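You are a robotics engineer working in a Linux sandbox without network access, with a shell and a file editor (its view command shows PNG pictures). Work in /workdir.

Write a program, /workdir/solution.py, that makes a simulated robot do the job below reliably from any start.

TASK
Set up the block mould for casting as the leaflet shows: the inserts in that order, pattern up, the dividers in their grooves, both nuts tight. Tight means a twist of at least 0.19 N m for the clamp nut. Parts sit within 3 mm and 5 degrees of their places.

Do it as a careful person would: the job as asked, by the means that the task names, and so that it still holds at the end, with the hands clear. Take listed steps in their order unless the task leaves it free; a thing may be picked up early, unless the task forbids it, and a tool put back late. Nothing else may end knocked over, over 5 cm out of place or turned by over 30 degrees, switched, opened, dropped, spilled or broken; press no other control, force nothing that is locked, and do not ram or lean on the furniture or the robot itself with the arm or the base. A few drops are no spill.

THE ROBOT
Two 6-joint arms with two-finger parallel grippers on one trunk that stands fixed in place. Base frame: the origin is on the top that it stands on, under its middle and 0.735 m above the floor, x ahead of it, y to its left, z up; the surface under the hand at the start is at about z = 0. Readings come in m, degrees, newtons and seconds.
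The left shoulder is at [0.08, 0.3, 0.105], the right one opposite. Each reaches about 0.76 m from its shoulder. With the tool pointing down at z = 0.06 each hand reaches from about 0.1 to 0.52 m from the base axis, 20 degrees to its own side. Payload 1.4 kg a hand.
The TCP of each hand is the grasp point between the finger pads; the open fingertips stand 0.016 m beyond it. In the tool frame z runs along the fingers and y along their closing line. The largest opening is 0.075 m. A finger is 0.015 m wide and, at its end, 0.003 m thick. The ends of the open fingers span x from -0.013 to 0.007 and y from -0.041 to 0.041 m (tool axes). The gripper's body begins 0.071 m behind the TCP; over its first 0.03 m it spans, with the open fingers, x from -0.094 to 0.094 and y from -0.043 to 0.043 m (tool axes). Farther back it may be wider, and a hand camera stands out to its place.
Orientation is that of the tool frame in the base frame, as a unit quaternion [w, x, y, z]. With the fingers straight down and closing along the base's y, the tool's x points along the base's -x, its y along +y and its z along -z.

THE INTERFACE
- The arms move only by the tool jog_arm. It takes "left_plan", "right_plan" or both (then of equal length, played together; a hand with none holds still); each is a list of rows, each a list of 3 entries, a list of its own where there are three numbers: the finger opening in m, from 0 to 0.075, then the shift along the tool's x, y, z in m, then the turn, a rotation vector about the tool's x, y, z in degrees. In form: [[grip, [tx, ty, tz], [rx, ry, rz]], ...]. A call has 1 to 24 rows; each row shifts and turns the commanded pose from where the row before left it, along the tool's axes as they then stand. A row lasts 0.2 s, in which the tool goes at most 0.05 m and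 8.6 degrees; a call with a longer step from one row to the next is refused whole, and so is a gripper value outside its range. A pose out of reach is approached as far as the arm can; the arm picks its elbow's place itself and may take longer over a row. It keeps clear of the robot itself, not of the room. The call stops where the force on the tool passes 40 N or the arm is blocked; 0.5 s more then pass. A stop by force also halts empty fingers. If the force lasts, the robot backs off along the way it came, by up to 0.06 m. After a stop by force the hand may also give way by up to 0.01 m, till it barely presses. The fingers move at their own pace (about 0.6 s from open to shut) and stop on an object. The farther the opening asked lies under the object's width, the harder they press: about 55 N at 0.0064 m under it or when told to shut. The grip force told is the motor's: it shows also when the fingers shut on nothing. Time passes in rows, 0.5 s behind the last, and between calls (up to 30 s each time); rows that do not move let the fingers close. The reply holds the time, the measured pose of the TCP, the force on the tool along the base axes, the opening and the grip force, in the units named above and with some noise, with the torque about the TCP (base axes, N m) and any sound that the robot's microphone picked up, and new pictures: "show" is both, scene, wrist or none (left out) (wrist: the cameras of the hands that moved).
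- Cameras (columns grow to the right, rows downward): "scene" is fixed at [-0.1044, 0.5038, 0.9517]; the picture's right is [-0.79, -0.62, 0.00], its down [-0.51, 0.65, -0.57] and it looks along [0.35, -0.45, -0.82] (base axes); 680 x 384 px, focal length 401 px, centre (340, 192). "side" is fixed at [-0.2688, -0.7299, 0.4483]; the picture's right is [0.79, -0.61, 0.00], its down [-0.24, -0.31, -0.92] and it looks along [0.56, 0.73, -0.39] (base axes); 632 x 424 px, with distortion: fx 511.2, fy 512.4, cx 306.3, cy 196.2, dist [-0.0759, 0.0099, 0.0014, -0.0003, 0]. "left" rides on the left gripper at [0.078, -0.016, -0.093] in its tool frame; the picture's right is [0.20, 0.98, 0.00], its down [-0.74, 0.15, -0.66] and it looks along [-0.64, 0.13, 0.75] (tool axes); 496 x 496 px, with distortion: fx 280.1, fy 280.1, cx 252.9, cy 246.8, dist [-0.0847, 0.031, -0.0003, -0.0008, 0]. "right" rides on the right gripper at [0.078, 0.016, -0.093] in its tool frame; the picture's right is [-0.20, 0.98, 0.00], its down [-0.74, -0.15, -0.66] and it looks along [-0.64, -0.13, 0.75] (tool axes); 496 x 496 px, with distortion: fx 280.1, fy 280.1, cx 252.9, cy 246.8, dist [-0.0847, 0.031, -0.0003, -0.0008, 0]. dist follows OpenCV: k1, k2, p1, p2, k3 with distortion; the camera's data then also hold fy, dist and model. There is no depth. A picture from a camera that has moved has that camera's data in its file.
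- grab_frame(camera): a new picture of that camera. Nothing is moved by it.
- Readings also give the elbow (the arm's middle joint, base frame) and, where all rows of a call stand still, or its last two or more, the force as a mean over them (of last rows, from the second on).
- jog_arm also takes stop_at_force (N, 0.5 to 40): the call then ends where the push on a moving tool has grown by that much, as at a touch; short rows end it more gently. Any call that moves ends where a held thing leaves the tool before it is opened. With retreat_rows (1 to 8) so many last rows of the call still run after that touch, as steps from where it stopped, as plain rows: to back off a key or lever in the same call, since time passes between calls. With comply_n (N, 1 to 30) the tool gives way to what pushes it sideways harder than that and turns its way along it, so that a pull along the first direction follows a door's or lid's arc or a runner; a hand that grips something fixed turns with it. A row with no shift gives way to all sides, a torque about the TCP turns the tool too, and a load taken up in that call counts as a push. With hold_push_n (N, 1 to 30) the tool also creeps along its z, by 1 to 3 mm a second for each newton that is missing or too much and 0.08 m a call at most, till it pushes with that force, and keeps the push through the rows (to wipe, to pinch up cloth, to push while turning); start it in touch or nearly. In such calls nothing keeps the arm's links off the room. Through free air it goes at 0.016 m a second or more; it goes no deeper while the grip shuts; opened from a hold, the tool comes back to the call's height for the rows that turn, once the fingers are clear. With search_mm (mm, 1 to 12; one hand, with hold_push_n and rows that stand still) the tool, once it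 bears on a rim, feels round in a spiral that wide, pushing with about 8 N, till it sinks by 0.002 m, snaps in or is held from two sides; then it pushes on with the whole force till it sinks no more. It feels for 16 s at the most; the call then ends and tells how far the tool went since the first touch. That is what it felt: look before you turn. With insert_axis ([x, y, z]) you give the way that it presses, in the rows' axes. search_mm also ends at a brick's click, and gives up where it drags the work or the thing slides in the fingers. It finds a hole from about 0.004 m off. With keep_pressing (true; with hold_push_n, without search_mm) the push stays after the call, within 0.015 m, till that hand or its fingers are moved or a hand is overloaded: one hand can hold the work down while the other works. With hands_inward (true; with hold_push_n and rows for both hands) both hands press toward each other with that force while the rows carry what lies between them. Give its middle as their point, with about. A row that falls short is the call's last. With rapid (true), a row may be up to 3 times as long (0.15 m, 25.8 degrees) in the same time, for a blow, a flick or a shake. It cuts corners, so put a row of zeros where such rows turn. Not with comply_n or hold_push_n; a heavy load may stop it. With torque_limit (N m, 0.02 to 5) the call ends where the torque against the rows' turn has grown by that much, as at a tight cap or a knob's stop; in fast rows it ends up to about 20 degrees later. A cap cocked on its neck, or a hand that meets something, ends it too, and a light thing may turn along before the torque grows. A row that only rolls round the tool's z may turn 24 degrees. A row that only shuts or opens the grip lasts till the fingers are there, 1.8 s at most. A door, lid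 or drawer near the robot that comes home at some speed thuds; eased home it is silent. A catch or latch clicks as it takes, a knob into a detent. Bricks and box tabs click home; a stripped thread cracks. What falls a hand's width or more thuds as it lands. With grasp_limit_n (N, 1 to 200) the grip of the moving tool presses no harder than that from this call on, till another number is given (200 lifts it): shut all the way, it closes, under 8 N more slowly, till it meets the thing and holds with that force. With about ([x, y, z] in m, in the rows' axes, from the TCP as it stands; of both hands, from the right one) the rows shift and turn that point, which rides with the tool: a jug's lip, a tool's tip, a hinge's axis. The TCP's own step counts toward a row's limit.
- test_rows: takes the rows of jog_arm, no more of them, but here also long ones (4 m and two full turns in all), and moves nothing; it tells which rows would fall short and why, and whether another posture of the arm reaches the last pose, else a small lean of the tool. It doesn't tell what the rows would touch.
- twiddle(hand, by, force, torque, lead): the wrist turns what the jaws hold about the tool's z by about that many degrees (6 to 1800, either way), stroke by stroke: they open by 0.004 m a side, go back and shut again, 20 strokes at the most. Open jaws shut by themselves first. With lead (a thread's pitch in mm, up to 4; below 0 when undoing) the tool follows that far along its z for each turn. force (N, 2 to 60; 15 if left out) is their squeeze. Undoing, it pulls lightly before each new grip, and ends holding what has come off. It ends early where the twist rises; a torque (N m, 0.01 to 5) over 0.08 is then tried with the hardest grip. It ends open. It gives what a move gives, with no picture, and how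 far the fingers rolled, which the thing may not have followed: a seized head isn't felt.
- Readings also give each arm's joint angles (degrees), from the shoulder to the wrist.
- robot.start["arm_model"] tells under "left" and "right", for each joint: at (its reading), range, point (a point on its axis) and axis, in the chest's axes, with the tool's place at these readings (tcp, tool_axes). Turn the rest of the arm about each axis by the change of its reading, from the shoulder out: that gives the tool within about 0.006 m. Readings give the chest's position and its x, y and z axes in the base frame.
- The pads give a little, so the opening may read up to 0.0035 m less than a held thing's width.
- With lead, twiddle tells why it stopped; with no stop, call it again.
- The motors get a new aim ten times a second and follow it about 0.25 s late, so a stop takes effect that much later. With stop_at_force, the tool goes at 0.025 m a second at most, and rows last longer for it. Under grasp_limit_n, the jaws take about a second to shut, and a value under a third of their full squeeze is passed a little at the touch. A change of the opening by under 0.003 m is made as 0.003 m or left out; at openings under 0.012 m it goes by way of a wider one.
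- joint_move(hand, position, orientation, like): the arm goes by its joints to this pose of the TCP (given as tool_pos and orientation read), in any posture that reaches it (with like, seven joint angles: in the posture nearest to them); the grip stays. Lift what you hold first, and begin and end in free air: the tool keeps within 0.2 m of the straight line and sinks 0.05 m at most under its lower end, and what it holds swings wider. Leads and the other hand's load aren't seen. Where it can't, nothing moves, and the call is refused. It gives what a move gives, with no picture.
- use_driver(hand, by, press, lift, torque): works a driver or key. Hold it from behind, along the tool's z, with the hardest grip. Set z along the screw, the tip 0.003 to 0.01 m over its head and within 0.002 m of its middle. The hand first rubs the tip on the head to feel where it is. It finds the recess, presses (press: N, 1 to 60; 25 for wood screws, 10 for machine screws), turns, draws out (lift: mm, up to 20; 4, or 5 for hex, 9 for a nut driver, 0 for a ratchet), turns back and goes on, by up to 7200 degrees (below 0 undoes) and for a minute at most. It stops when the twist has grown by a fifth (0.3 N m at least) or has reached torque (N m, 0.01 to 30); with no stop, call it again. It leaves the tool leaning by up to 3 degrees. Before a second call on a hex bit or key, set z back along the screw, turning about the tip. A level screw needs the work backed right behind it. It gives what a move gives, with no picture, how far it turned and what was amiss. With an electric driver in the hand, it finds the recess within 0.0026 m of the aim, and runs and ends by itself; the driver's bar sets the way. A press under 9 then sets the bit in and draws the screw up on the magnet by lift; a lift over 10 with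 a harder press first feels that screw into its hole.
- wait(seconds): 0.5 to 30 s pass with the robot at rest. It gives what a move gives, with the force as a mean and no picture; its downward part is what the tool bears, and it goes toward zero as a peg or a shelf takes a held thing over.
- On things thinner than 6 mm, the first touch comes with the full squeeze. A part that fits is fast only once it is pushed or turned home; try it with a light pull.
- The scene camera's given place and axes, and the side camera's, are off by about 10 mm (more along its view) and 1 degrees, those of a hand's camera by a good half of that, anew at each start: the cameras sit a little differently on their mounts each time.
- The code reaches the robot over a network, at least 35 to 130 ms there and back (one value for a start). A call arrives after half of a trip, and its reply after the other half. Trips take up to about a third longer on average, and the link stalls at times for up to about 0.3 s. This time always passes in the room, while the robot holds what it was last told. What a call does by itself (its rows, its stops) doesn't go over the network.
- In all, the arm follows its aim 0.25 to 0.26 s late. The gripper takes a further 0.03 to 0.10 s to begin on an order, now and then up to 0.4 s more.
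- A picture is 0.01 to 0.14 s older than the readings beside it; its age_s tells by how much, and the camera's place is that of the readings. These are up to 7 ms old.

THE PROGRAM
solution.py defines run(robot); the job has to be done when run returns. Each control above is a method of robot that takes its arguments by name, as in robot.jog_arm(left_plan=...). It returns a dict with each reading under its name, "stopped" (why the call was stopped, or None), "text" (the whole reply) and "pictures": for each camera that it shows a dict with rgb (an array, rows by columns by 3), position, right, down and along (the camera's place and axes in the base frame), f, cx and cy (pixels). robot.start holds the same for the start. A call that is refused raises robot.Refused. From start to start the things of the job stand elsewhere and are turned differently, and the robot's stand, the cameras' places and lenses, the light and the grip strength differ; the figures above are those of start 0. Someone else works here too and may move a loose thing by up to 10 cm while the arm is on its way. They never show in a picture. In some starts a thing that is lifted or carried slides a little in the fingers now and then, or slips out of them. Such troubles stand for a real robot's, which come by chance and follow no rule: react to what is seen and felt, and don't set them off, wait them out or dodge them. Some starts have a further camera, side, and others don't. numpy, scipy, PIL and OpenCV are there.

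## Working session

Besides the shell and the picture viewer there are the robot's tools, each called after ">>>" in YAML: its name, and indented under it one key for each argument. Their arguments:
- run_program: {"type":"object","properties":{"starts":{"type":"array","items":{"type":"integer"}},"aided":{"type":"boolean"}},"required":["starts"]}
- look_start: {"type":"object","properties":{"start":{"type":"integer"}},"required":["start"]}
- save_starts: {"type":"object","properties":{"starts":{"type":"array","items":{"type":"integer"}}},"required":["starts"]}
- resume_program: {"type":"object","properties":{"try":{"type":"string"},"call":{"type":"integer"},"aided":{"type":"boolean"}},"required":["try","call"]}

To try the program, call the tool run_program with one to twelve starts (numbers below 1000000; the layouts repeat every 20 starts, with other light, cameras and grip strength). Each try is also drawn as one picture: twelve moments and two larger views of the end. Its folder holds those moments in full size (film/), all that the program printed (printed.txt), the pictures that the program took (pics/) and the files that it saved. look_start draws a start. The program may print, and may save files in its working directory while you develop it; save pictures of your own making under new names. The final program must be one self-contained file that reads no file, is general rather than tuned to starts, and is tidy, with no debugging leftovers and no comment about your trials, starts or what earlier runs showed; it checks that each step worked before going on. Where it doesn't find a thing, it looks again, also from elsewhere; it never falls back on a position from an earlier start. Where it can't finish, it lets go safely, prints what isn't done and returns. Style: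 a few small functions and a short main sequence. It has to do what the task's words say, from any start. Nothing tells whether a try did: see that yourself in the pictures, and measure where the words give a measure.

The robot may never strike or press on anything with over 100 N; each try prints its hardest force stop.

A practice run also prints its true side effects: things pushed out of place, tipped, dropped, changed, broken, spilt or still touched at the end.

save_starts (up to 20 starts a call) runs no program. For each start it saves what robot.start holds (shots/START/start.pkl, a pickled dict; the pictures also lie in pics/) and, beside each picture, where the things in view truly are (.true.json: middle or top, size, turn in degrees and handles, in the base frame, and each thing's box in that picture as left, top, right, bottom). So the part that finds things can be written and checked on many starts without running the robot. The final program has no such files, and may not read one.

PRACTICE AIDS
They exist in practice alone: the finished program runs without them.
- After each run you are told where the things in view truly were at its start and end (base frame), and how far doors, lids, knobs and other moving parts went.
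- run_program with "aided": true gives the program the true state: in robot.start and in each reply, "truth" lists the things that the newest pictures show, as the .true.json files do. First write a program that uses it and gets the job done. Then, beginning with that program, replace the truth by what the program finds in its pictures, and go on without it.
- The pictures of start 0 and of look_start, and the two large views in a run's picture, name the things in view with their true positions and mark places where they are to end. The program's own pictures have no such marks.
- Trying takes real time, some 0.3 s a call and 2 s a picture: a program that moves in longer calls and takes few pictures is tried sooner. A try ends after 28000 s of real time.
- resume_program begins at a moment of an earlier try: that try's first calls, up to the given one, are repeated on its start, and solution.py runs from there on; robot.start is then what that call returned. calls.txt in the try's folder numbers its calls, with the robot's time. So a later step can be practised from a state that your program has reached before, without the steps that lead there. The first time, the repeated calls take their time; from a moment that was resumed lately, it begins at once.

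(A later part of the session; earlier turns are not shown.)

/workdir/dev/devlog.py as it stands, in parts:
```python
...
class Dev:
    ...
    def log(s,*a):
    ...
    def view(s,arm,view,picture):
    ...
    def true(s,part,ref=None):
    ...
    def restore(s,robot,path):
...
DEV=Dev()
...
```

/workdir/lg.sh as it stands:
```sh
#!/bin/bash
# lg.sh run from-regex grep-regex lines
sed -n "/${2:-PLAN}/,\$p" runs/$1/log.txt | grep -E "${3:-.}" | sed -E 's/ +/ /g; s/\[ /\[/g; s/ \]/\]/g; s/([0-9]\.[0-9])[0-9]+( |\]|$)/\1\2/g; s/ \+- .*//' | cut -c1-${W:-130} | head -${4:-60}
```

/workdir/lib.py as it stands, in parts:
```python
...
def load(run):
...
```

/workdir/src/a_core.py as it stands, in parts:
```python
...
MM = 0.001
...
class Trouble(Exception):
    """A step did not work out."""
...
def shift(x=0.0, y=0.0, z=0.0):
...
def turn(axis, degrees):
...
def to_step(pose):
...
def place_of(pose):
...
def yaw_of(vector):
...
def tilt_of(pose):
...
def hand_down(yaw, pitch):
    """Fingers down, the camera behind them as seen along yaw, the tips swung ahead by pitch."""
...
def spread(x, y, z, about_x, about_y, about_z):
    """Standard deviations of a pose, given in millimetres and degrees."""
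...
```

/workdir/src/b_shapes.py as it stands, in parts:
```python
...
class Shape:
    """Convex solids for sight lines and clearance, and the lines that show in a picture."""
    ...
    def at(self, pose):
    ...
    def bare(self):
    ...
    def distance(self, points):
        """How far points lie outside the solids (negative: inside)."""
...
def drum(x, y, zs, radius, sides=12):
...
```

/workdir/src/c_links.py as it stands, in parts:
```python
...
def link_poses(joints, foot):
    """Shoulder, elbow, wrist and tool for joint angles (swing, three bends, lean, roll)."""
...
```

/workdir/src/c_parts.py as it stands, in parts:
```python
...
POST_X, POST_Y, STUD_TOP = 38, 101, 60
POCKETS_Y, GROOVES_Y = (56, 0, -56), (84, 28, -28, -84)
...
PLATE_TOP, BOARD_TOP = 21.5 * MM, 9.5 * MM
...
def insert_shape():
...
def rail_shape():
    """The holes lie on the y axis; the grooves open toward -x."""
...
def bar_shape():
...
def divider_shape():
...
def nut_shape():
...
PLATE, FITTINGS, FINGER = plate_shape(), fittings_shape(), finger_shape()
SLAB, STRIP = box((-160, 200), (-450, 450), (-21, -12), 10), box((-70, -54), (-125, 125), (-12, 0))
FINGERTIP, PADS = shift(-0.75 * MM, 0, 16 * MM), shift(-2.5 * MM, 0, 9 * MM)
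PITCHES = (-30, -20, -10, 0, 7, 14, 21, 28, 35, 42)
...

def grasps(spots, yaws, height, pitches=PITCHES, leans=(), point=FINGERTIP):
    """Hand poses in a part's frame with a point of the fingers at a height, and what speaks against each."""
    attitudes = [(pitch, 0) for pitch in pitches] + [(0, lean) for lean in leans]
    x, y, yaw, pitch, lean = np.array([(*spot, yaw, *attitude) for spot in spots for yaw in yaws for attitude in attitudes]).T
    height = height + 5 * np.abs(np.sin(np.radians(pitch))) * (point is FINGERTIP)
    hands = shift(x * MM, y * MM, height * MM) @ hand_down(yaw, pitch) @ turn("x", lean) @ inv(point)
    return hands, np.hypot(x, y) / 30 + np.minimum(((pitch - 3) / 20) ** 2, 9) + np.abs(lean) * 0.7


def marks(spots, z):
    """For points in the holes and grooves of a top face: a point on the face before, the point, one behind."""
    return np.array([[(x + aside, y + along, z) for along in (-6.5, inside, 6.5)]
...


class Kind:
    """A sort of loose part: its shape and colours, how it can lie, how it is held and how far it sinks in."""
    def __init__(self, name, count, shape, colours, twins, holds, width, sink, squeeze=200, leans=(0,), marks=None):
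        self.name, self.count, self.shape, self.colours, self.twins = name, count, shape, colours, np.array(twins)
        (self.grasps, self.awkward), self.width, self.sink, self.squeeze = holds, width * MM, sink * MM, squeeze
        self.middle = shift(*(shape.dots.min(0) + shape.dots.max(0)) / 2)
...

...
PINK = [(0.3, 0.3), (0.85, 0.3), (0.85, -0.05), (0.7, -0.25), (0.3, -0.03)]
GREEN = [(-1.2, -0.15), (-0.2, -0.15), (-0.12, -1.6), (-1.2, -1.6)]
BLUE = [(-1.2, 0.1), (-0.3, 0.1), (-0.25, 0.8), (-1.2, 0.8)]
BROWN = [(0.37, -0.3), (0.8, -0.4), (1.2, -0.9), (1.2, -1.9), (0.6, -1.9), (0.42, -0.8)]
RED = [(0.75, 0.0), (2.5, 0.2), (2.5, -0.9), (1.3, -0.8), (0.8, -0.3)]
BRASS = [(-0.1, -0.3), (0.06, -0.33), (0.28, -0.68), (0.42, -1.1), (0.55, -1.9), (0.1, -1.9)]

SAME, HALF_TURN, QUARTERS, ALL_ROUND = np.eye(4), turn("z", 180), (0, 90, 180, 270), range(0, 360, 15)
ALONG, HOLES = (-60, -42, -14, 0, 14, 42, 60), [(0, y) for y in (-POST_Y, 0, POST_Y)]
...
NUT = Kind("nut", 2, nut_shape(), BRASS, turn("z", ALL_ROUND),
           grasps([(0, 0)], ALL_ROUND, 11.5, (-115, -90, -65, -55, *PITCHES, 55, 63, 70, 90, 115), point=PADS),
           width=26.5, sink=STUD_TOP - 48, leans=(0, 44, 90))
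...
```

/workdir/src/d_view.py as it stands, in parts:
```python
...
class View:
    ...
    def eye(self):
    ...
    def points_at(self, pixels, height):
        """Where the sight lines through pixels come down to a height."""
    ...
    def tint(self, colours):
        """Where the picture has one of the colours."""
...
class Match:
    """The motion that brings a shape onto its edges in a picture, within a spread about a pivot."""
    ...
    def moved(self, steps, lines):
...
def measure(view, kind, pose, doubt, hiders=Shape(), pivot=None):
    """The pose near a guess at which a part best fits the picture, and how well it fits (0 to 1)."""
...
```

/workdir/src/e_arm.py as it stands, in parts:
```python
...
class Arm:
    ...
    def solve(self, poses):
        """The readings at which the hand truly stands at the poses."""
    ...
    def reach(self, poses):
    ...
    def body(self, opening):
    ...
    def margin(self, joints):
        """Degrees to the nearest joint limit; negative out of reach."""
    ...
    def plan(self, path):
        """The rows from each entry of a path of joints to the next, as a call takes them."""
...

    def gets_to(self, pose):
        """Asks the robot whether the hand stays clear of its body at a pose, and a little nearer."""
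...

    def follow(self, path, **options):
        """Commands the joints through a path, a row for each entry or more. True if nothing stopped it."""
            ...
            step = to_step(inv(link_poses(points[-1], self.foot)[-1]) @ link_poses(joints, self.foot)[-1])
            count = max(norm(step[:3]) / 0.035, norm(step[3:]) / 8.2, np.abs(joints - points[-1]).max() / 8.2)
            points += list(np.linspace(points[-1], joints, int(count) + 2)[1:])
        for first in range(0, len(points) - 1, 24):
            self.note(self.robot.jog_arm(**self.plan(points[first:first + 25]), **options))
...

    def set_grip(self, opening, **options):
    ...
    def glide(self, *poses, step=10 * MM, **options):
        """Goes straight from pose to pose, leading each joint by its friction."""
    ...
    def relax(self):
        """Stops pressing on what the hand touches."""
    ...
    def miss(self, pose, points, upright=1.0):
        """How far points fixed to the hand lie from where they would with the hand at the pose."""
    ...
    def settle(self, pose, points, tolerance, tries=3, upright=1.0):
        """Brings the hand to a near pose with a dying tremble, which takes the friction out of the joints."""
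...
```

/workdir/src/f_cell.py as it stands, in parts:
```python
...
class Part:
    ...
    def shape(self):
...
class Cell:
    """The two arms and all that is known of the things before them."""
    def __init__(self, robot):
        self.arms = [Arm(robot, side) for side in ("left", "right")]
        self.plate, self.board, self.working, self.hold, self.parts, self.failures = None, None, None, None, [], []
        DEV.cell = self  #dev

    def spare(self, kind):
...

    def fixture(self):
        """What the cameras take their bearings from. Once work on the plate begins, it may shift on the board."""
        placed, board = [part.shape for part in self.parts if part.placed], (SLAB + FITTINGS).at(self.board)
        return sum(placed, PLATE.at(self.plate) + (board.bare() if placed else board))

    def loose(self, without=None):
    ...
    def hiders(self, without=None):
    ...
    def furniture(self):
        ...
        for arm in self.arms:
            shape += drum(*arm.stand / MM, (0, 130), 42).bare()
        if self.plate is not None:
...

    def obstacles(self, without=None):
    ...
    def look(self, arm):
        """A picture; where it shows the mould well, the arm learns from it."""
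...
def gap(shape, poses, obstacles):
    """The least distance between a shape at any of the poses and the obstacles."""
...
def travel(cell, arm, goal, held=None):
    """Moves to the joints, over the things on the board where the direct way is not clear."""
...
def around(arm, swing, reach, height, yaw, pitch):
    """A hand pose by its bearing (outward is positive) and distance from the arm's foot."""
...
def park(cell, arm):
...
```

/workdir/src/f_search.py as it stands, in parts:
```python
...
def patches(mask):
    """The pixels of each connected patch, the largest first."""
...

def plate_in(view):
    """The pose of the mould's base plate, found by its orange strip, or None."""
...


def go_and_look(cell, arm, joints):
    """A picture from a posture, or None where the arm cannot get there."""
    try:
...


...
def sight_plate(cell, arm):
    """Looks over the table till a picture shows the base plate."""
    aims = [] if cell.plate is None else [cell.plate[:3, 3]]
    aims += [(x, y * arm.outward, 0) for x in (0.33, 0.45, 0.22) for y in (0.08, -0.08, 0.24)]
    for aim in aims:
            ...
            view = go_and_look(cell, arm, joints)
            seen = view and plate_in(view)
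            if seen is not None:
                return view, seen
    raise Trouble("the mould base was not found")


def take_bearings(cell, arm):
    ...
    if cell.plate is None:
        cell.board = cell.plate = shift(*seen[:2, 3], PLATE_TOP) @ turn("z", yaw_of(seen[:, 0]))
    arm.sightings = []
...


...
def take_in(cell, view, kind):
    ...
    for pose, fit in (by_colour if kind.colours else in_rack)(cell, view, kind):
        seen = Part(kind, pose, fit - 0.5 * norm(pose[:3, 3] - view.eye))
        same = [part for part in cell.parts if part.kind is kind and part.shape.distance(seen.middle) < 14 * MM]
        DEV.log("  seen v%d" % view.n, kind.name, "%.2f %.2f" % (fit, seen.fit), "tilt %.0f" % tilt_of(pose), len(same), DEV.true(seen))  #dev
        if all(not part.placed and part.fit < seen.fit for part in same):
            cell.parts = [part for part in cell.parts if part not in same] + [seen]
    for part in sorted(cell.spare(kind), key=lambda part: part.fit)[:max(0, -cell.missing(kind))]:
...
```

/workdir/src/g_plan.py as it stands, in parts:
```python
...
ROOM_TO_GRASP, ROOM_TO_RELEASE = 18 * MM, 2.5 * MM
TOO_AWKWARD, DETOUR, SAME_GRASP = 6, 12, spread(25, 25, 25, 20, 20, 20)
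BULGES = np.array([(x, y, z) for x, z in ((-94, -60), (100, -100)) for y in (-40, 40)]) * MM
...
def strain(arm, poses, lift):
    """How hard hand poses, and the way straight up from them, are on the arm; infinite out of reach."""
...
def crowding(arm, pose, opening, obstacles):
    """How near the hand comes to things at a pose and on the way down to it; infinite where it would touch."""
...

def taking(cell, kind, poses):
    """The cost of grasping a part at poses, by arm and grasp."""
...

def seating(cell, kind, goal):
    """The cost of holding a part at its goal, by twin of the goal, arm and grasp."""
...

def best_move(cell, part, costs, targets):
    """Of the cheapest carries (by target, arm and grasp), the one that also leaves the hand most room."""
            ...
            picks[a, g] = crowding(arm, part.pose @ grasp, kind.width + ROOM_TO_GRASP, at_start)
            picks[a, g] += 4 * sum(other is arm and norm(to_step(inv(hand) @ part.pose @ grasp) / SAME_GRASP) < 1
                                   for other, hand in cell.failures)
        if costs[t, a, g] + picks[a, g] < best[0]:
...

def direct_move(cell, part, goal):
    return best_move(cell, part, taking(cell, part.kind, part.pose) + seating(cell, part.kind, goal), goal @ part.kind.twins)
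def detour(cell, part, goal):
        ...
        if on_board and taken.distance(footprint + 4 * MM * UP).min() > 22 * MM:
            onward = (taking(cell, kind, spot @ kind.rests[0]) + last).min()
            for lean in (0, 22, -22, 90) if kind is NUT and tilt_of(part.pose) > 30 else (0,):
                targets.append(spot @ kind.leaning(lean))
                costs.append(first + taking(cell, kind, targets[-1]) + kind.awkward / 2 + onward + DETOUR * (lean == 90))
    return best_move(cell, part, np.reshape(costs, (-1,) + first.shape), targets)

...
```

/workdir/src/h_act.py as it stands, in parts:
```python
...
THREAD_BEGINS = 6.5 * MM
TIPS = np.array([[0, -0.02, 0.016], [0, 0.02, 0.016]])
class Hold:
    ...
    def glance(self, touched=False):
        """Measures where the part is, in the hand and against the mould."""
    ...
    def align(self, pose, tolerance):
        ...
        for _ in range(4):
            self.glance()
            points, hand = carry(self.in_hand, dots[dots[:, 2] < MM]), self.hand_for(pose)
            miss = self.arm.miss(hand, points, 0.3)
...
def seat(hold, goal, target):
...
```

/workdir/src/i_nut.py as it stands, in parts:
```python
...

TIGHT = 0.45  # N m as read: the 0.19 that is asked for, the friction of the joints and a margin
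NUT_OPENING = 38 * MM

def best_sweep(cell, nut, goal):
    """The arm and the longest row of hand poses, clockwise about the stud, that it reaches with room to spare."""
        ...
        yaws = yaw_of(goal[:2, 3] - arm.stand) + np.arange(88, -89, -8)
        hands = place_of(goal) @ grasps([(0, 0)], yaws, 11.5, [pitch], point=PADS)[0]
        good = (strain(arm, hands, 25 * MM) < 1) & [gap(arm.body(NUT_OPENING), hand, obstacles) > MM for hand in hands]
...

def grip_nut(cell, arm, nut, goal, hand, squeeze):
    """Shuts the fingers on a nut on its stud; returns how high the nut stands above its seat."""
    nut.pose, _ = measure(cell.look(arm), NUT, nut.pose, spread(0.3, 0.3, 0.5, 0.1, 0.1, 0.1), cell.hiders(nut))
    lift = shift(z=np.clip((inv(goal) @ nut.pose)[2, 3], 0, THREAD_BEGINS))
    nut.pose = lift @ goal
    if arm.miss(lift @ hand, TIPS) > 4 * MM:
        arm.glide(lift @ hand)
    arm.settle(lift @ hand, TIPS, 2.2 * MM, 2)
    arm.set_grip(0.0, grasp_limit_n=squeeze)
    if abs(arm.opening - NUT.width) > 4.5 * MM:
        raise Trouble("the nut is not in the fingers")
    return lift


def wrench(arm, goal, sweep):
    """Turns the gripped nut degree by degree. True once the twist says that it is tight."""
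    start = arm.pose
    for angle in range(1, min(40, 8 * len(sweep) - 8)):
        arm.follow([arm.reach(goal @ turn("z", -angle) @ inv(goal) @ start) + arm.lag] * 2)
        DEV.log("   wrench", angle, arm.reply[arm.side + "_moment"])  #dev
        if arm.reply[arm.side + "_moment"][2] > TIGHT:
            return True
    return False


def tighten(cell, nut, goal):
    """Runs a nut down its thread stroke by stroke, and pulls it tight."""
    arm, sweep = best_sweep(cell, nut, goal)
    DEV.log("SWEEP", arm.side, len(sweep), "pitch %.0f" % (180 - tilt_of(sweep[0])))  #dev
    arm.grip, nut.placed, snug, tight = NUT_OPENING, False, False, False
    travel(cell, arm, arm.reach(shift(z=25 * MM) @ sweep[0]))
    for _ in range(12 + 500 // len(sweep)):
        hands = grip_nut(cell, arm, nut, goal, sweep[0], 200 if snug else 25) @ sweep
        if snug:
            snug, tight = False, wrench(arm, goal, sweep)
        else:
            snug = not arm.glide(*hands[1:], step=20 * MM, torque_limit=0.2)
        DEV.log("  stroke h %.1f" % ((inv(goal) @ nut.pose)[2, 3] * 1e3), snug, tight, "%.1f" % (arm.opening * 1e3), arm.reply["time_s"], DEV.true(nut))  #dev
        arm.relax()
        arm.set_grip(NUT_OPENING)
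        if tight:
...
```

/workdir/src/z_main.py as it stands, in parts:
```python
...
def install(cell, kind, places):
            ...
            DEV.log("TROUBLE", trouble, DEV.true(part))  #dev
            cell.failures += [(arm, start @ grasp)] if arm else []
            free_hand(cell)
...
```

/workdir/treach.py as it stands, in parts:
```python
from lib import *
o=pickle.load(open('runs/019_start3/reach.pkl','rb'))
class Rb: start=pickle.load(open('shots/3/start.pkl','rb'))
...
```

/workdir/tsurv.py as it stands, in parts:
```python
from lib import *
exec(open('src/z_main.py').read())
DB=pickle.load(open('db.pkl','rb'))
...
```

```bash
cd /workdir && python3 - <<'E'
def sub(p,a,b):
    s=open(p).read();assert s.count(a)==1,(p,a,s.count(a));open(p,'w').write(s.replace(a,b))
sub('src/g_plan.py',"other is arm and norm(","side == arm.side and norm(")
sub('src/g_plan.py',"for other, hand in cell.failures","for side, hand in cell.failures")
sub('src/z_main.py',"[(arm, start @ grasp)]","[(arm.side, start @ grasp)]")
E
cat > t8.py <<'E'
from lib import *
exec(open('src/z_main.py').read())
class Rb: start=pickle.load(open('shots/8/start.pkl','rb'))
c=DEV.restore(Rb,'runs/020_start8/ck412.pkl')
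n=[p for p in c.spare(NUT) if tilt_of(p.pose)>60][0]
print(n.pose,n.middle,[a.stand for a in c.arms],c.arms[1].errors[:6])
for dx in (0,.012):
  P=shift(dx,dx/2)@n.pose
  T=taking(c,NUT,P)
  for a,g in zip(*np.where(T<np.inf)):
    arm=c.arms[a];H=P@NUT.grasps[g];n2=Part(NUT,P);c.parts[c.parts.index(n)]=n2
    print(dx,arm.side,g,arm.solve(H).round(),'crowd %.1f'%crowding(arm,H,.0445,c.obstacles()),'gap %.1f'%(1e3*gap(arm.body(.0445),H,c.obstacles())))
    c.parts[c.parts.index(n2)]=n
o=pickle.load(open('runs/019_start3/reach.pkl','rb'));arm=c.arms[0]
for J,t in o:
    P=link_poses(J,arm.foot)[-1];r=norm(P[:2,3]-arm.foot)
    if r<.125 and P[2,3]<.045 and J[0]>-50 and ('every' in t or 'another' in t): print('ok' if 'every' in t else 'another',round(r*1e3),round(P[2,3]*1e3),J.round())
E
python3 t8.py | head -60
```

```text
[[-0.02 -0.12 -0.99  0.15]
 [ 0.01 -0.99  0.12 -0.36]
 [-1.   -0.    0.02  0.01]
 [ 0.    0.    0.    1.  ]] [ 0.15 -0.36  0.01] [array([0.04, 0.3 ]), array([ 0.07, -0.3 ])] [ 1.6   0.78 -1.44  1.68  0.74 -4.1 ]
0 left 74 [-84.  57.  59.  22.  11.  98.] crowd inf gap -31.7
0 left 93 [-83.  53.  81. -10.  14.  95.] crowd inf gap -36.8
0 left 287 [-83.  57.  61.  16. -14. -81.] crowd inf gap -21.1
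0 right 172 [-64.  12. 135.  72. -24. -59.] crowd inf gap -10.2
0 right 173 [-84.   5. 143.  71. -35. -73.] crowd inf gap -11.7
0 right 191 [-57.  -3. 141.  66. -20. -49.] crowd inf gap -6.1
0 right 192 [-81. -14. 149.  66. -33. -67.] crowd inf gap -8.0
0 right 193 [-92. -14. 151.  68. -38. -78.] crowd inf gap -8.4
0 right 209 [-33.   6. 136.  67.  -3. -25.] crowd inf gap -1.6
0 right 210 [-47. -18. 146.  61. -12. -35.] crowd inf gap -0.8
0 right 211 [-74. -35. 155.  63. -29. -58.] crowd inf gap -11.0
0 right 212 [-89. -36. 157.  67. -37. -74.] crowd inf gap -23.1
0 right 228 [-24.   1. 139.  64.   5. -10.] crowd inf gap -2.5
0 right 229 [-32. -29. 151.  58.  -1. -19.] crowd inf gap -21.9
0 right 230 [-58. -58. 159.  62. -19. -43.] crowd inf gap -15.0
0 right 231 [-82. -61. 161.  68. -33. -66.] crowd inf gap -26.5
0 right 247 [-13.   1. 141.  63.  14.   6.] crowd inf gap -10.1
0 right 248 [-12. -32. 153.  58.  14.   0.] crowd inf gap -31.8
0 right 249 [-19. -72. 162.  63.   8. -11.] crowd inf gap -20.5
0 right 267 [  7. -25. 154.  59.  27.  22.] crowd inf gap -30.1
0 right 268 [ 28. -57. 164.  68.  36.  33.] crowd inf gap -21.3
0 right 286 [ 21.  -9. 153.  61.  36.  42.] crowd inf gap -28.9
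0 right 287 [ 49. -27. 164.  68.  43.  61.] crowd inf gap -21.1
0 right 434 [-106.  -11.  154.   68.  -16.   88.] crowd inf gap -21.3
0 right 452 [-120.  -26.  161.   68.  -19.   73.] crowd inf gap -31.6
0 right 453 [-109.  -31.  159.   69.  -17.   84.] crowd inf gap -35.9
0.012 left 74 [-82.  56.  61.  21.  12.  99.] crowd inf gap -35.0
0.012 left 93 [-82.  52.  82. -11.  15.  96.] crowd inf gap -35.6
0.012 left 287 [-82.  55.  64.  15. -12. -80.] crowd inf gap -27.5
0.012 right 172 [-60.  12. 135.  71. -26. -56.] crowd inf gap -10.2
0.012 right 173 [-80.   4. 144.  69. -37. -69.] crowd inf gap -11.7
0.012 right 191 [-53.  -3. 141.  65. -21. -45.] crowd inf gap -6.1
0.012 right 192 [-76. -16. 150.  64. -35. -61.] crowd inf gap -8.0
0.012 right 193 [-87. -17. 153.  66. -40. -72.] crowd inf gap -8.4
0.012 right 209 [-30.   8. 135.  67.  -4. -22.] crowd inf gap -1.6
0.012 right 210 [-43. -17. 146.  60. -13. -31.] crowd inf gap -9.6
0.012 right 211 [-67. -37. 155.  61. -29. -50.] crowd inf gap -9.2
0.012 right 212 [-82. -40. 158.  64. -38. -65.] crowd inf gap -14.3
0.012 right 228 [-21.   3. 137.  64.   4.  -8.] crowd 1.2 gap 4.1
0.012 right 229 [-27. -26. 150.  57.  -1. -15.] crowd inf gap -32.1
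0.012 right 230 [-48. -58. 159.  59. -16. -32.] crowd inf gap -23.3
0.012 right 231 [-68. -66. 162.  64. -30. -50.] crowd inf gap -26.4
0.012 right 247 [-11.   3. 139.  63.  13.   8.] crowd inf gap -2.1
0.012 right 248 [ -9. -28. 152.  56.  14.   4.] crowd inf gap -33.1
0.012 right 249 [ -9. -67. 162.  59.  12.  -3.] crowd inf gap -30.4
0.012 right 267 [  9. -21. 152.  58.  27.  23.] crowd inf gap -31.8
0.012 right 268 [ 28. -52. 163.  63.  36.  32.] crowd inf gap -27.2
0.012 right 269 [ 46. -60. 166.  73.  43.  49.] crowd inf gap -26.0
0.012 right 286 [ 22.  -6. 151.  61.  36.  43.] crowd inf gap -27.1
0.012 right 287 [ 46. -24. 162.  64.  44.  57.] crowd inf gap -23.9
0.012 right 434 [-101.  -14.  156.   68.  -18.   92.] crowd inf gap -27.2
0.012 right 452 [-115.  -30.  163.   69.  -21.   78.] crowd inf gap -32.2
0.012 right 453 [-102.  -35.  161.   70.  -19.   91.] crowd inf gap -32.1
ok 105 25 [ 27. -18. 144.  61. -10. -32.]
ok 121 19 [ 34.  14. 128.  68.  -0.   4.]
ok 122 18 [ 22.   5. 137.  66.   7. -53.]
```

```bash
cd /workdir && cat > dev/r2.py <<'E'
def run(robot):
    cell=Cell(robot);arm=cell.arms[0]
    park(cell,arm);arm.grip=.06
    for r in (.08,.09,.10,.11,.125):
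        DEV.log('r',r)
        for pitch in (-30,-24,-18,-12,-6,0,6):
            s=''
            for yaw in range(-105,106,15):
                J=arm.solve(around(arm,40,r,.024,yaw,pitch))
                if arm.margin(J)<0: s+='.';continue
                t=robot.test_rows(**arm.plan(np.linspace(arm.command,J,9)))['text']
                s+='O' if 'every' in t else 'x' if 'no clear posture' in t else 'a'
            DEV.log('%4d'%pitch,s)
E
python3 build.py dev/r2.py
```

```text
1620 lines
```

>>> run_program:
  starts: [14]
  aided: true

```text
start 14: the program ran to its end; ended at 64 s after 527 calls; force stops 0; side effects: none; picture: runs/021_start14/film.png
truly, at the start (base frame, m): flower insert middle [0.176, 0.491, 0.019], turned -179.0 degrees; pyramid insert middle [0.15, 0.338, 0.014], turned 93.0 degrees; ring insert middle [0.203, 0.051, 0.019], turned 122.0 degrees; grooved rail middle [0.316, 0.39, 0.029], turned 39.0 degrees; clamp bar middle [0.38, -0.24, 0.021], turned -91.0 degrees; grooved rail middle [0.497, 0.377, 0.029], turned 91.0 degrees; clamp bar middle [0.44, -0.24, 0.021], turned -89.0 degrees; divider middle [0.26, -0.155, 0.029], turned -90.0 degrees; divider middle [0.26, -0.2, 0.029], turned -90.0 degrees; divider middle [0.26, -0.245, 0.029], turned -90.0 degrees; divider middle [0.26, -0.29, 0.029], turned -90.0 degrees; clamp nut middle [0.201, -0.379, 0.017], turned 77.0 degrees; clamp nut middle [0.294, -0.399, 0.012], turned -42.0 degrees; mould base middle [0.33, 0.06, 0.045], turned -90.0 degrees; block mould work board middle [0.35, 0.06, 0.011], turned -90.0 degrees; leaflet middle [0.657, 0.094, 0.133], turned -90.0 degrees
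truly, at the end (base frame, m): flower insert middle [0.176, 0.491, 0.019], turned -179.0 degrees; pyramid insert middle [0.15, 0.338, 0.014], turned 93.0 degrees; ring insert middle [0.203, 0.051, 0.019], turned 122.0 degrees; grooved rail middle [0.316, 0.39, 0.029], turned 39.0 degrees; clamp bar middle [0.38, -0.24, 0.021], turned -91.0 degrees; grooved rail middle [0.497, 0.377, 0.029], turned 91.0 degrees; clamp bar middle [0.44, -0.24, 0.021], turned -89.0 degrees; divider middle [0.26, -0.155, 0.029], turned -90.0 degrees; divider middle [0.26, -0.2, 0.029], turned -90.0 degrees; divider middle [0.26, -0.245, 0.029], turned -90.0 degrees; divider middle [0.26, -0.29, 0.029], turned -90.0 degrees; clamp nut middle [0.201, -0.379, 0.017], turned 77.0 degrees; clamp nut middle [0.294, -0.399, 0.012], turned -42.0 degrees; block mould work board middle [0.35, 0.06, 0.011], turned -90.0 degrees; mould base middle [0.33, 0.06, 0.045], turned -90.0 degrees
```

```bash
cd /workdir && grep -v travel runs/021_start14/log.txt | pr -5 -t -w 125 -l 8
```

```text
r 0.08			 r 0.09			  r 0.1			   r 0.11		    r 0.125
 -30 xxxxxxxxxxxxxxx	  -30 xxxxxxxxxxxxxxx	   -30 xxOxxxxOOxxxxxx	    -30 xxOOOOOOOOxxxxx	     -30 OOOOOOOOOOOOxxx
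 -24 xxxxxxxxxxxxxxx	  -24 xxxxxxxxxxxxxxx	   -24 xxxxxxxxOxxxxxx	    -24 xxOOxxxxOOxxxxx	     -24 OOOOOOOOOOOOxxx
 -18 xxxxxxxxxxxxxxx	  -18 xxxxxxxxxxxxxxx	   -18 xxxxxxxxxxxxxxx	    -18 xxxOxxxxOOxxxxx	     -18 xOOOOxxOOOOOxxx
 -12 xxxxxxxxxxxxxxx	  -12 xxxxxxxxxxxxxxx	   -12 xxxxxxxxxxxxxxx	    -12 xxxOxxxxxxxxxxx	     -12 xOOOOxxxOOOOxxx
  -6 xxxxxxxxxxxxxxx	   -6 xxxxxxxxxxxxxxx	    -6 xxxxxxxxxxxxxxx	     -6 xxxxxxxxxxxxxxx	      -6 xxOOOxxxOOOOxxx
   0 xxxxxxxxxxxxxxx	    0 xxxxxxxxxxxxxxx	     0 xxxxxxxxxxxxxxx	      0 xxxxxxxxxxxxxxx	       0 xxxOOxxxxOOOxxx
   6 xxxxxxxxxxxxxxx	    6 xxxxxxxxxxxxxxx	     6 xxxxxxxxxxxxxxx	      6 xxxxxxxxxxxxxxx	       6 xxxOxxxxxOOOxxx
```

```bash
cd /workdir && for s in 6 7; do W=150 ./lg.sh 020_start$s "0 ready" "PLAN|TROUB|RESULT|RETRY|SOUND|REACH|inspect|pick|closed|held|jog" 75 | grep -B4 -A3 TROUB; echo; done; grep -l "thud\|left the tool\|leaves" runs/*/log.txt; grep -h "thud\|left the tool\|slip" runs/*/log.txt | cut -c1-260 | head
```

```text
PLAN flower insert True right [-4.6 0. 23.5 0. 166. 0.] [361.9 -18.9 17.5 0. 0. -2.2]
 inspect v28 fit 0.7 [0.7] [15.9 11.9 -0.2 1.3 -2.3 0.9]
 pick v29 fit 0.1 tilt 1 TRUE [20.6 61.7 -0.9] tilt 0 dyaw 14.1
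TROUBLE the flower insert is not where it was TRUE [20.6 61.7 -0.9] tilt 0 dyaw 14.1
PLAN flower insert True left [4.6 -0. 23.5 -178.6 0. 21.9] [361.9 -18.9 17.5 0. 0. 87.7]
 inspect v31 fit 0.7 [0.7] [0.0 0.0 1.9 0.8 0.5 -0.2]
 pick v32 fit 0.7 tilt 0 TRUE [-0. -0.9 -2.4] tilt 0 dyaw 0.1

 held fit 0.6 0.6 v51 1 [-0.3 -0.0 -1.3 -0.0 0.2 0.0] TRUE [-0.2 0.6 0.1] tilt 2 dyaw -0.0
RESULT ring insert v52 0.8 0.8 proud -0.5 [-0.5 0.3 -0.5 0.0 0.1 0.1] TRUE [1. 1. 0.] tilt 0 dyaw 0.0
PLAN rail True left [-2. 2.6 37.4 123.6 123.6 -7.5] [372.0 152.0 21.5 0. 0. -4.0]
 inspect v53 fit 0.3 [0.3] [-39.9 -1.6 1.7 -0.1 -0.0 -1.6]
TROUBLE the rail is not where it was TRUE [65.5 -21.2 -1.2] tilt 0 dyaw 7.6
PLAN rail True left [-2. 2.6 37.4 123.6 123.6 -7.5] [372.0 152.0 21.5 0. 0. -4.0]
 inspect v55 fit 0.8 [0.8 0.7] [0.8 -0.5 -1.0 0.2 -1.0 -0.0]
 pick v56 fit 0.7 tilt 1 TRUE [0.8 -2.4 0.9] tilt 0 dyaw 0.3

runs/009_start3/log.txt
runs/010_start18/log.txt
  jog left 12 {} stop stopped in row 7 (left hand): the held thing left the tool; the commanded pose is now the measured one F [-1.6, 1.6, -1.8] t 63.8
  jog left 13 {} stop stopped in row 5 (left hand): the held thing left the tool; the commanded pose is now the measured one F [-1.8, 0.6, -1.6] t 113.7
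```

```bash
cd /workdir && for d in runs/0{09,10,11,12,13,14,15,16,18,20}_*; do [ -f $d/log.txt ] && echo $d closed=$(grep -c "closed" $d/log.txt) slip=$(grep -c "left the tool" $d/log.txt) moved=$(grep -c "not where" $d/log.txt); done; grep -B7 "left the tool" runs/009_start3/log.txt runs/010_start18/log.txt | cut -d- -f2- | cut -c1-120
```

```text
runs/009_start3 closed=1 slip=1 moved=0
runs/010_start10 closed=1 slip=0 moved=0
runs/010_start17 closed=3 slip=0 moved=0
runs/010_start18 closed=2 slip=1 moved=0
runs/010_start3 closed=3 slip=0 moved=0
runs/011_start0 closed=1 slip=0 moved=0
runs/011_start10 closed=1 slip=0 moved=0
runs/011_start17 closed=1 slip=0 moved=0
runs/011_start18 closed=1 slip=0 moved=0
runs/011_start3 closed=1 slip=0 moved=0
runs/012_start17 closed=11 slip=0 moved=0
runs/012_start18 closed=4 slip=0 moved=0
runs/012_start3 closed=11 slip=0 moved=0
runs/013_start0 closed=5 slip=0 moved=0
runs/013_start17 closed=4 slip=0 moved=0
runs/013_start18 closed=11 slip=0 moved=0
runs/013_start3 closed=5 slip=0 moved=0
runs/014_start18 closed=2 slip=0 moved=0
runs/015_start18 closed=0 slip=0 moved=0
runs/016_start18 closed=0 slip=0 moved=0
runs/018_start7 closed=1 slip=0 moved=0
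runs/020_start0 closed=14 slip=0 moved=0
runs/020_start6 closed=1 slip=0 moved=1
runs/020_start7 closed=5 slip=0 moved=1
runs/020_start8 closed=11 slip=0 moved=0
   settle 1.24 [-0.69  0.09 -0.96  0.21  0.03  0.08] lag [ 0.19 -0.15 -0.09  0.09  0.07  0.25]
   settle 0.82 [-0.34  0.58  0.26 -0.02  0.13 -0.27] lag [ 0.14 -0.05 -0.11 -0.01 -0.04  0.  ]
  closed 0.0456 50.0
   v11 flower insert n67 0.64 [ 1.3   1.15 -0.37  0.83  1.97  0.3 ] +- [0.32 0.22 0.46 0.71 0.34 0.47]
   held fit 0.43 opening 0.0456
  in hand [ 1.05  1.56  0.19  1.97  0.78 -0.4 ] expected [-0.34 -0.62 -0.23 -0.1  -0.07  0.28]
  travel left 3 clear 29 [-50.8   24.62  89.17  52.25   6.4   38.74]
1.6, 1.6, -1.8] t 63.8
-
  glide miss 0.002106413197540493
   settle 1.06 [ 0.79 -0.46 -0.23  0.02 -0.4  -0.1 ] lag [-0.15 -0.1  -0.25  0.36 -0.05  0.02]
  closed 0.0456 54.2
   v18 pyramid insert n94 0.90 [-0.31  0.98  0.01  0.5   0.46  0.13] +- [0.26 0.23 0.36 0.63 0.24 0.44]
   held fit 0.84 opening 0.0456
  in hand [-0.24 -0.92  0.06  0.46 -0.46 -0.25] expected [-0.33 -1.    0.23 -0.39 -0.07  0.1 ]
  travel left 3 clear 20 [-46.28  46.16  55.8   71.01  -9.68 -43.74]
1.8, 0.6, -1.6] t 113.7
```

```bash
cd /workdir && python3 - <<'E'
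def sub(p,a,b):
    s=open(p).read();assert s.count(a)==1,(p,a,s.count(a));open(p,'w').write(s.replace(a,b))
def cut(p,a,b,new):
    s=open(p).read();i=s.index(a);j=s.index(b,i) if b else len(s);open(p,'w').write(s[:i]+new+s[j:])
# ---- grasps
cut('src/c_parts.py','def grasps(','def marks(','''def grasps(yaws, heights, offsets=(0,), pitches=PITCHES, leans=(), point=FINGERTIP, middle=0, penalty=0):
    """Hand poses in a part's frame with a point of the fingers at a height, and what speaks against each."""
    attitudes = [(pitch, 0) for pitch in pitches] + [(0, lean) for lean in leans]
    yaw, height, offset, pitch, lean = np.array([(*spot, *attitude) for spot in itertools.product(yaws, heights, offsets)
                                                 for attitude in attitudes]).T
    height = height + 5 * np.abs(np.sin(np.radians(pitch))) * (point is FINGERTIP)
    spots = shift(middle * MM, 0, height * MM) @ turn("z", yaw) @ shift(offset * MM)
    awkward = np.abs(offset) / 30 + np.minimum(((pitch - 3) / 20) ** 2, 9) + np.abs(lean) * 0.7
    return spots @ hand_down(0, pitch) @ turn("x", lean) @ inv(point), awkward + penalty


''')
sub('src/c_parts.py',"(self.grasps, self.awkward), self.width, self.sink, self.squeeze = holds, width * MM, sink * MM, squeeze",
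"self.grasps, self.awkward = map(np.concatenate, zip(*holds))\n        self.width, self.sink, self.squeeze = width * MM, sink * MM, squeeze")
cut('src/c_parts.py','SAME, HALF_TURN, QUARTERS','KINDS =','''TOO_AWKWARD = 6  # such a grasp will do to move a part, but not to seat it
SAME, HALF_TURN, QUARTERS, ALL_ROUND = np.eye(4), turn("z", 180), (0, 90, 180, 270), range(0, 360, 15)
ALONG, HOLES = (-60, -42, -14, 0, 14, 42, 60), [(0, y) for y in (-POST_Y, 0, POST_Y)]
SIDEWAYS = (-122, -112, -90, -68, -58, 58, 68, 90, 112, 122)
INSERTS = [Kind(name + " insert", 1, insert_shape(), colours, turn("z", QUARTERS), width=49, sink=4, squeeze=22,
                holds=[grasps(QUARTERS, [7]), grasps(QUARTERS, [8], (-14, 14), PITCHES[:4], penalty=TOO_AWKWARD)])
           for name, colours in (("flower", PINK), ("pyramid", GREEN), ("ring", BLUE))]
RAIL = Kind("rail", 2, rail_shape(), BROWN, [SAME], width=22, sink=STUD_TOP,
            holds=[grasps((90, 270), [21], ALONG, leans=(-20, -10, 10, 20), middle=-2)],
            marks=marks(HOLES + [(-10, y) for y in GROOVES_Y], 40))
DIVIDER = Kind("divider", 4, divider_shape(), None, [SAME, HALF_TURN], width=6, sink=40, holds=[grasps((0, 180), [27])])
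BAR = Kind("clamp bar", 2, bar_shape(), RED, [SAME, HALF_TURN], width=24, sink=STUD_TOP - 40,
           holds=[grasps((90, 270), [1], ALONG, leans=(-10, 10))], marks=marks(HOLES, 8))
BAR.rests.append(shift(z=8 * MM) @ BAR.rests[0])
NUT = Kind("nut", 2, nut_shape(), BRASS, turn("z", ALL_ROUND), width=26.5, sink=STUD_TOP - 48, leans=(0, 44, 90),
           holds=[grasps(ALL_ROUND, [11.5], pitches=PITCHES + SIDEWAYS, point=PADS),
                  grasps(ALL_ROUND, [12], [5], PITCHES[:2], point=PADS, penalty=TOO_AWKWARD),
                  grasps(ALL_ROUND, (4, 18), pitches=SIDEWAYS, point=PADS, penalty=TOO_AWKWARD)])
''')
sub('src/i_nut.py',"grasps([(0, 0)], yaws, 11.5, [pitch], point=PADS)[0]","grasps(yaws, [11.5], pitches=[pitch], point=PADS)[0]")
# ---- planning
sub('src/g_plan.py','TOO_AWKWARD, DETOUR, SAME_GRASP = 6, 12,','DETOUR, SAME_GRASP = 12,')
cut('src/g_plan.py','def taking(','def seating(','''def taking(cell, kind, poses, wanted=True):
    """The cost of grasping a part at poses, by arm and grasp; infinite for those that are not wanted."""
    wanted = np.broadcast_to(wanted, (len(cell.arms), len(kind.grasps)))
    costs = np.full(poses.shape[:-2] + wanted.shape, np.inf)
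    for a, arm in enumerate(cell.arms):
        costs[..., a, wanted[a]] = strain(arm, poses[..., None, :, :] @ kind.grasps[wanted[a]], 40 * MM)
    return costs


''')
cut('src/g_plan.py','def best_move(','def direct_move(','''def mishaps(cell, arm, hand):
    """What it costs that a hand pose is close to the robot's body, or like one that failed before."""
    failed = sum(side == arm.side and norm(to_step(inv(other) @ hand) / SAME_GRASP) < 1 for side, other in cell.failures)
    return 4 * failed + (0 if arm.gets_to(hand, 6 * MM) else 4 if arm.gets_to(hand, -3 * MM) else np.inf)


def best_move(cell, part, costs, targets):
    """Of the cheapest carries (by target, arm and grasp), the one that also leaves the hand most room."""
    kind, best = part.kind, (np.inf, None, None, None)
    at_start, at_end, picks, tries = cell.obstacles(), cell.obstacles(part), {}, 0
    for t, a, g in zip(*np.unravel_index(np.argsort(costs, axis=None), costs.shape)):
        if costs[t, a, g] + 0.7 >= best[0] or tries > 400:
            break
        arm, grasp = cell.arms[a], kind.grasps[g]
        if (a, g) not in picks:
            picks[a, g] = crowding(arm, part.pose @ grasp, kind.width + ROOM_TO_GRASP, at_start)
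            picks[a, g] += mishaps(cell, arm, part.pose @ grasp) if costs[t, a, g] + picks[a, g] < best[0] else 0
        cost = costs[t, a, g] + picks[a, g]
        if cost < best[0]:
            cost, tries = cost + crowding(arm, targets[t] @ grasp, kind.width + ROOM_TO_RELEASE, at_end), tries + 1
        if cost < best[0] and arm.gets_to(targets[t] @ grasp, 6 * MM):
            best = cost, arm, grasp, targets[t]
    return best


''')
sub('src/g_plan.py',"onward = (taking(cell, kind, spot @ kind.rests[0]) + last).min()","onward = (taking(cell, kind, spot @ kind.rests[0], last < np.inf) + last).min()")
sub('src/g_plan.py',"""                costs.append(first + taking(cell, kind, targets[-1]) + kind.awkward / 2 + onward + DETOUR * (lean == 90))
""","""                there = taking(cell, kind, targets[-1], first < np.inf)
                costs.append(first + there + kind.awkward / 2 + onward + DETOUR * (lean == 90))
""")
cut('src/e_arm.py','    def gets_to(','    def follow(','''    def gets_to(self, pose, margin):
        """Asks the robot whether the hand stays clear of its body at a pose that is nearer to it by a margin."""
        inward = min(np.r_[self.stand - pose[:2, 3], 0], np.r_[-pose[:2, 3], 0], key=norm)
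        if norm(inward) > 0.25:
            return True
        goal = self.solve(shift(*inward / norm(inward) * margin) @ pose)
        path = np.linspace(self.joints if self.command is None else self.command, goal, 9)
        return self.margin(goal) > 0 and "no clear posture" not in self.robot.test_rows(**self.plan(path))["text"]

''')
sub('src/e_arm.py',"""            count = max(norm(step[:3]) / 0.035, norm(step[3:]) / 8.2, np.abs(joints - points[-1]).max() / 8.2)
            points += list(np.linspace(points[-1], joints, int(count) + 2)[1:])
""","""            count = max(norm(step[:3]) / 0.035, norm(step[3:]) / 8.2, np.abs(joints - points[-1]).max() / 11)
            points += list(np.linspace(points[-1], joints, int(count / (2.5 if "rapid" in options else 1)) + 2)[1:])
""")
sub('src/f_cell.py',"drum(*arm.stand / MM, (0, 130), 42)","drum(*arm.stand / MM, (0, 120), 36)")
# ---- phantoms
sub('src/f_cell.py',"self.plate, self.board, self.working, self.hold, self.parts, self.failures = None, None, None, None, [], []",
"self.plate, self.board, self.working, self.hold = None, None, None, None\n        self.parts, self.failures, self.phantoms = [], [], []")
sub('src/f_search.py',"""        seen = Part(kind, pose, fit - 0.5 * norm(pose[:3, 3] - view.eye))
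""","""        seen = Part(kind, pose, fit - 0.5 * norm(pose[:3, 3] - view.eye))
        fit -= 0.1 * sum(norm(seen.middle - middle) < 25 * MM for other, middle in cell.phantoms if other == kind.name)
        if fit < (0.72 if cell.mould().distance(seen.middle) < 10 * MM else 0.45):
            continue
""")
sub('src/f_cell.py','''    def fixture(self):
        """What the cameras take their bearings from. Once work on the plate begins, it may shift on the board."""
        placed, board = [part.shape for part in self.parts if part.placed], (SLAB + FITTINGS).at(self.board)
        return sum(placed, PLATE.at(self.plate) + (board.bare() if placed else board))
''','''    def mould(self):
        return sum((part.shape for part in self.parts if part.placed), PLATE.at(self.plate))

    def fixture(self):
        """What the cameras take their bearings from. Once work on the plate begins, it may shift on the board."""
        board = (SLAB + FITTINGS).at(self.board)
        return self.mould() + (board.bare() if any(part.placed for part in self.parts) else board)
''')
# ---- moved base
cut('src/f_search.py','def plate_in(','def go_and_look(','''def plate_in(view, mould):
    """The pose of the mould's base plate, found by its orange strip, or None."""
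    matches = []
    for pixels in patches(cv2.morphologyEx(view.tint(BROWN), cv2.MORPH_CLOSE, np.ones((5, 5))) * view.free)[:5]:
        middle, sides, yaw = cv2.minAreaRect(np.float32(view.points_at(pixels, PLATE_TOP)[:, :2]))
        if not (0.17 < max(sides) < 0.35 and min(sides) < 0.11 and norm(middle - view.eye[:2]) < 0.5):
            continue
        for side in np.array([0, 180]) + 90 * (sides[0] > sides[1]):
            guess = shift(*middle, PLATE_TOP) @ turn("z", yaw + side) @ shift(74 * MM - min(sides) / 2)
            for doubt in (spread(8, 8, 20, 3, 3, 3), spread(4, 4, 8, 1.5, 1.5, 1.5)):
                match = Match(view, mould.at(guess), place_of(guess) @ inv(place_of(view.camera)) @ view.camera, doubt)
                guess = match.motion @ guess
            DEV.match(view, "plate", match, mould.at(guess), Shape())  #dev
            matches.append((match.share * min(1, match.count / 200), guess))
    fit, pose = max(matches, key=lambda entry: entry[0], default=(0, None))
    return pose if fit > 0.65 else None


''')
sub('src/f_search.py','''    aims = [] if cell.plate is None else [cell.plate[:3, 3]]
''','''    aims, mould = ([], PLATE) if cell.plate is None else ([cell.plate[:3, 3]], cell.mould().at(inv(cell.plate)))
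''')
sub('src/f_search.py','''            seen = view and plate_in(view)
            if seen is not None:
                return view, seen
    raise Trouble("the mould base was not found")

''','''            seen = view and (cell.plate if view.located else plate_in(view, mould))
            if seen is not None:
                return view, seen
    raise Trouble("the mould base was not found")


def level(pose):
    return shift(*pose[:2, 3], PLATE_TOP) @ turn("z", yaw_of(pose[:, 0]))


def find_mould_again(cell, arm):
    """Follows the mould if it has been moved."""
    motion = level(sight_plate(cell, arm)[1]) @ inv(cell.plate)
    DEV.log("MOULD", to_step(inv(cell.plate) @ motion @ cell.plate) * U)  #dev
    cell.plate = motion @ cell.plate
    for part in cell.parts:
        part.pose = motion @ part.pose if part.placed else part.pose

''')
sub('src/f_search.py','''cell.board = cell.plate = shift(*seen[:2, 3], PLATE_TOP) @ turn("z", yaw_of(seen[:, 0]))''','cell.board = cell.plate = level(seen)')
sub('src/h_act.py','''            self.glance()
            points, hand''','''            if not self.glance().located and not self.glance().located:
                raise Trouble("the mould is not where it was")
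            points, hand''')
# ---- nuts
cut('src/i_nut.py','def grip_nut(',None,'''def grip_nut(cell, arm, nut, goal, hand, squeeze):
    """Shuts the fingers on a nut on its stud; returns how high the nut stands above its seat."""
    nut.pose, _ = measure(cell.look(arm), NUT, nut.pose, spread(0.3, 0.3, 0.5, 0.1, 0.1, 0.1), cell.hiders(nut))
    lift = shift(z=np.clip((inv(goal) @ nut.pose)[2, 3], 0, THREAD_BEGINS))
    nut.pose = lift @ goal
    if arm.miss(lift @ hand, TIPS) > 5 * MM:
        arm.glide(lift @ hand)
    arm.settle(lift @ hand, TIPS, 2.6 * MM, 2)
    arm.set_grip(0.0, grasp_limit_n=squeeze)
    if abs(arm.opening - NUT.width) > 4.5 * MM:
        raise Trouble("the nut is not in the fingers")
    return lift


def wrench(arm, goal, sweep):
    """Turns the gripped nut in small steps till the twist is ample. Returns the twist that it kept up."""
    start, twists = arm.pose, []
    for angle in range(2, min(41, 8 * len(sweep) - 7), 2):
        arm.follow([arm.reach(goal @ turn("z", -angle) @ inv(goal) @ start) + arm.lag] * 2)
        twists.append(arm.reply[arm.side + "_moment"][2])
        if twists[-1] > AMPLE_TWIST:
            break
    DEV.log("   wrench", np.array(twists))  #dev
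    return min(sorted(twists)[-3:]) if twists[-1] <= AMPLE_TWIST else twists[-1]


def tighten(cell, nut, goal):
    """Runs a nut down its thread stroke by stroke, and pulls it tight. The fingers may slip before the twist is ample."""
    arm, sweep = best_sweep(cell, nut, goal)
    DEV.log("SWEEP", arm.side, len(sweep), "pitch %.0f" % (180 - tilt_of(sweep[0])))  #dev
    arm.grip, snug, twists = NUT_OPENING, False, []
    travel(cell, arm, arm.reach(shift(z=25 * MM) @ sweep[0]))
    for _ in range(14 + 500 // len(sweep)):
        lift = grip_nut(cell, arm, nut, goal, sweep[0], 200 if snug else 25)
        hands = lift @ sweep
        if snug:
            twists.append(wrench(arm, goal, sweep))
            snug = twists[-1] > FIRM_TWIST / 2
        elif lift[2, 3] > 3 * MM:
            snug = not arm.glide(*hands[2::2], step=30 * MM, torque_limit=0.2, rapid=True)
        else:
            snug = not arm.glide(*hands[1:], step=20 * MM, torque_limit=0.2)
        DEV.log("  stroke h %.1f" % (lift[2, 3] * 1e3), snug, "%.1f" % (arm.opening * 1e3), arm.reply["time_s"], DEV.true(nut))  #dev
        arm.grip = NUT_OPENING
        arm.relax()
        if twists and twists[-1] > AMPLE_TWIST or len(twists) > 2 and min(twists[-3:]) > FIRM_TWIST:
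            arm.glide(shift(z=30 * MM) @ arm.pose)
            if lift[2, 3] < 3.5 * MM:
                return
            raise Trouble("the nut jams above the bar")
        reached = norm(to_step(inv(arm.pose) @ hands)[:, 3:], axis=1).argmin()
        arm.glide(*hands[:reached + 1:2][::-1], step=30 * MM, rapid=True)
    raise Trouble("the nut did not come tight")
''')
sub('src/i_nut.py','TIGHT = 0.45  # N m as read: the 0.19 that is asked for, the friction of the joints and a margin\n',
 'FIRM_TWIST, AMPLE_TWIST = 0.3, 0.48  # N m as read: the 0.19 that is asked for, the friction of the joints and a margin\n')
E
cat src/z_main.py | sed -n 17,70p >/dev/null
```

```text
(no output)
```

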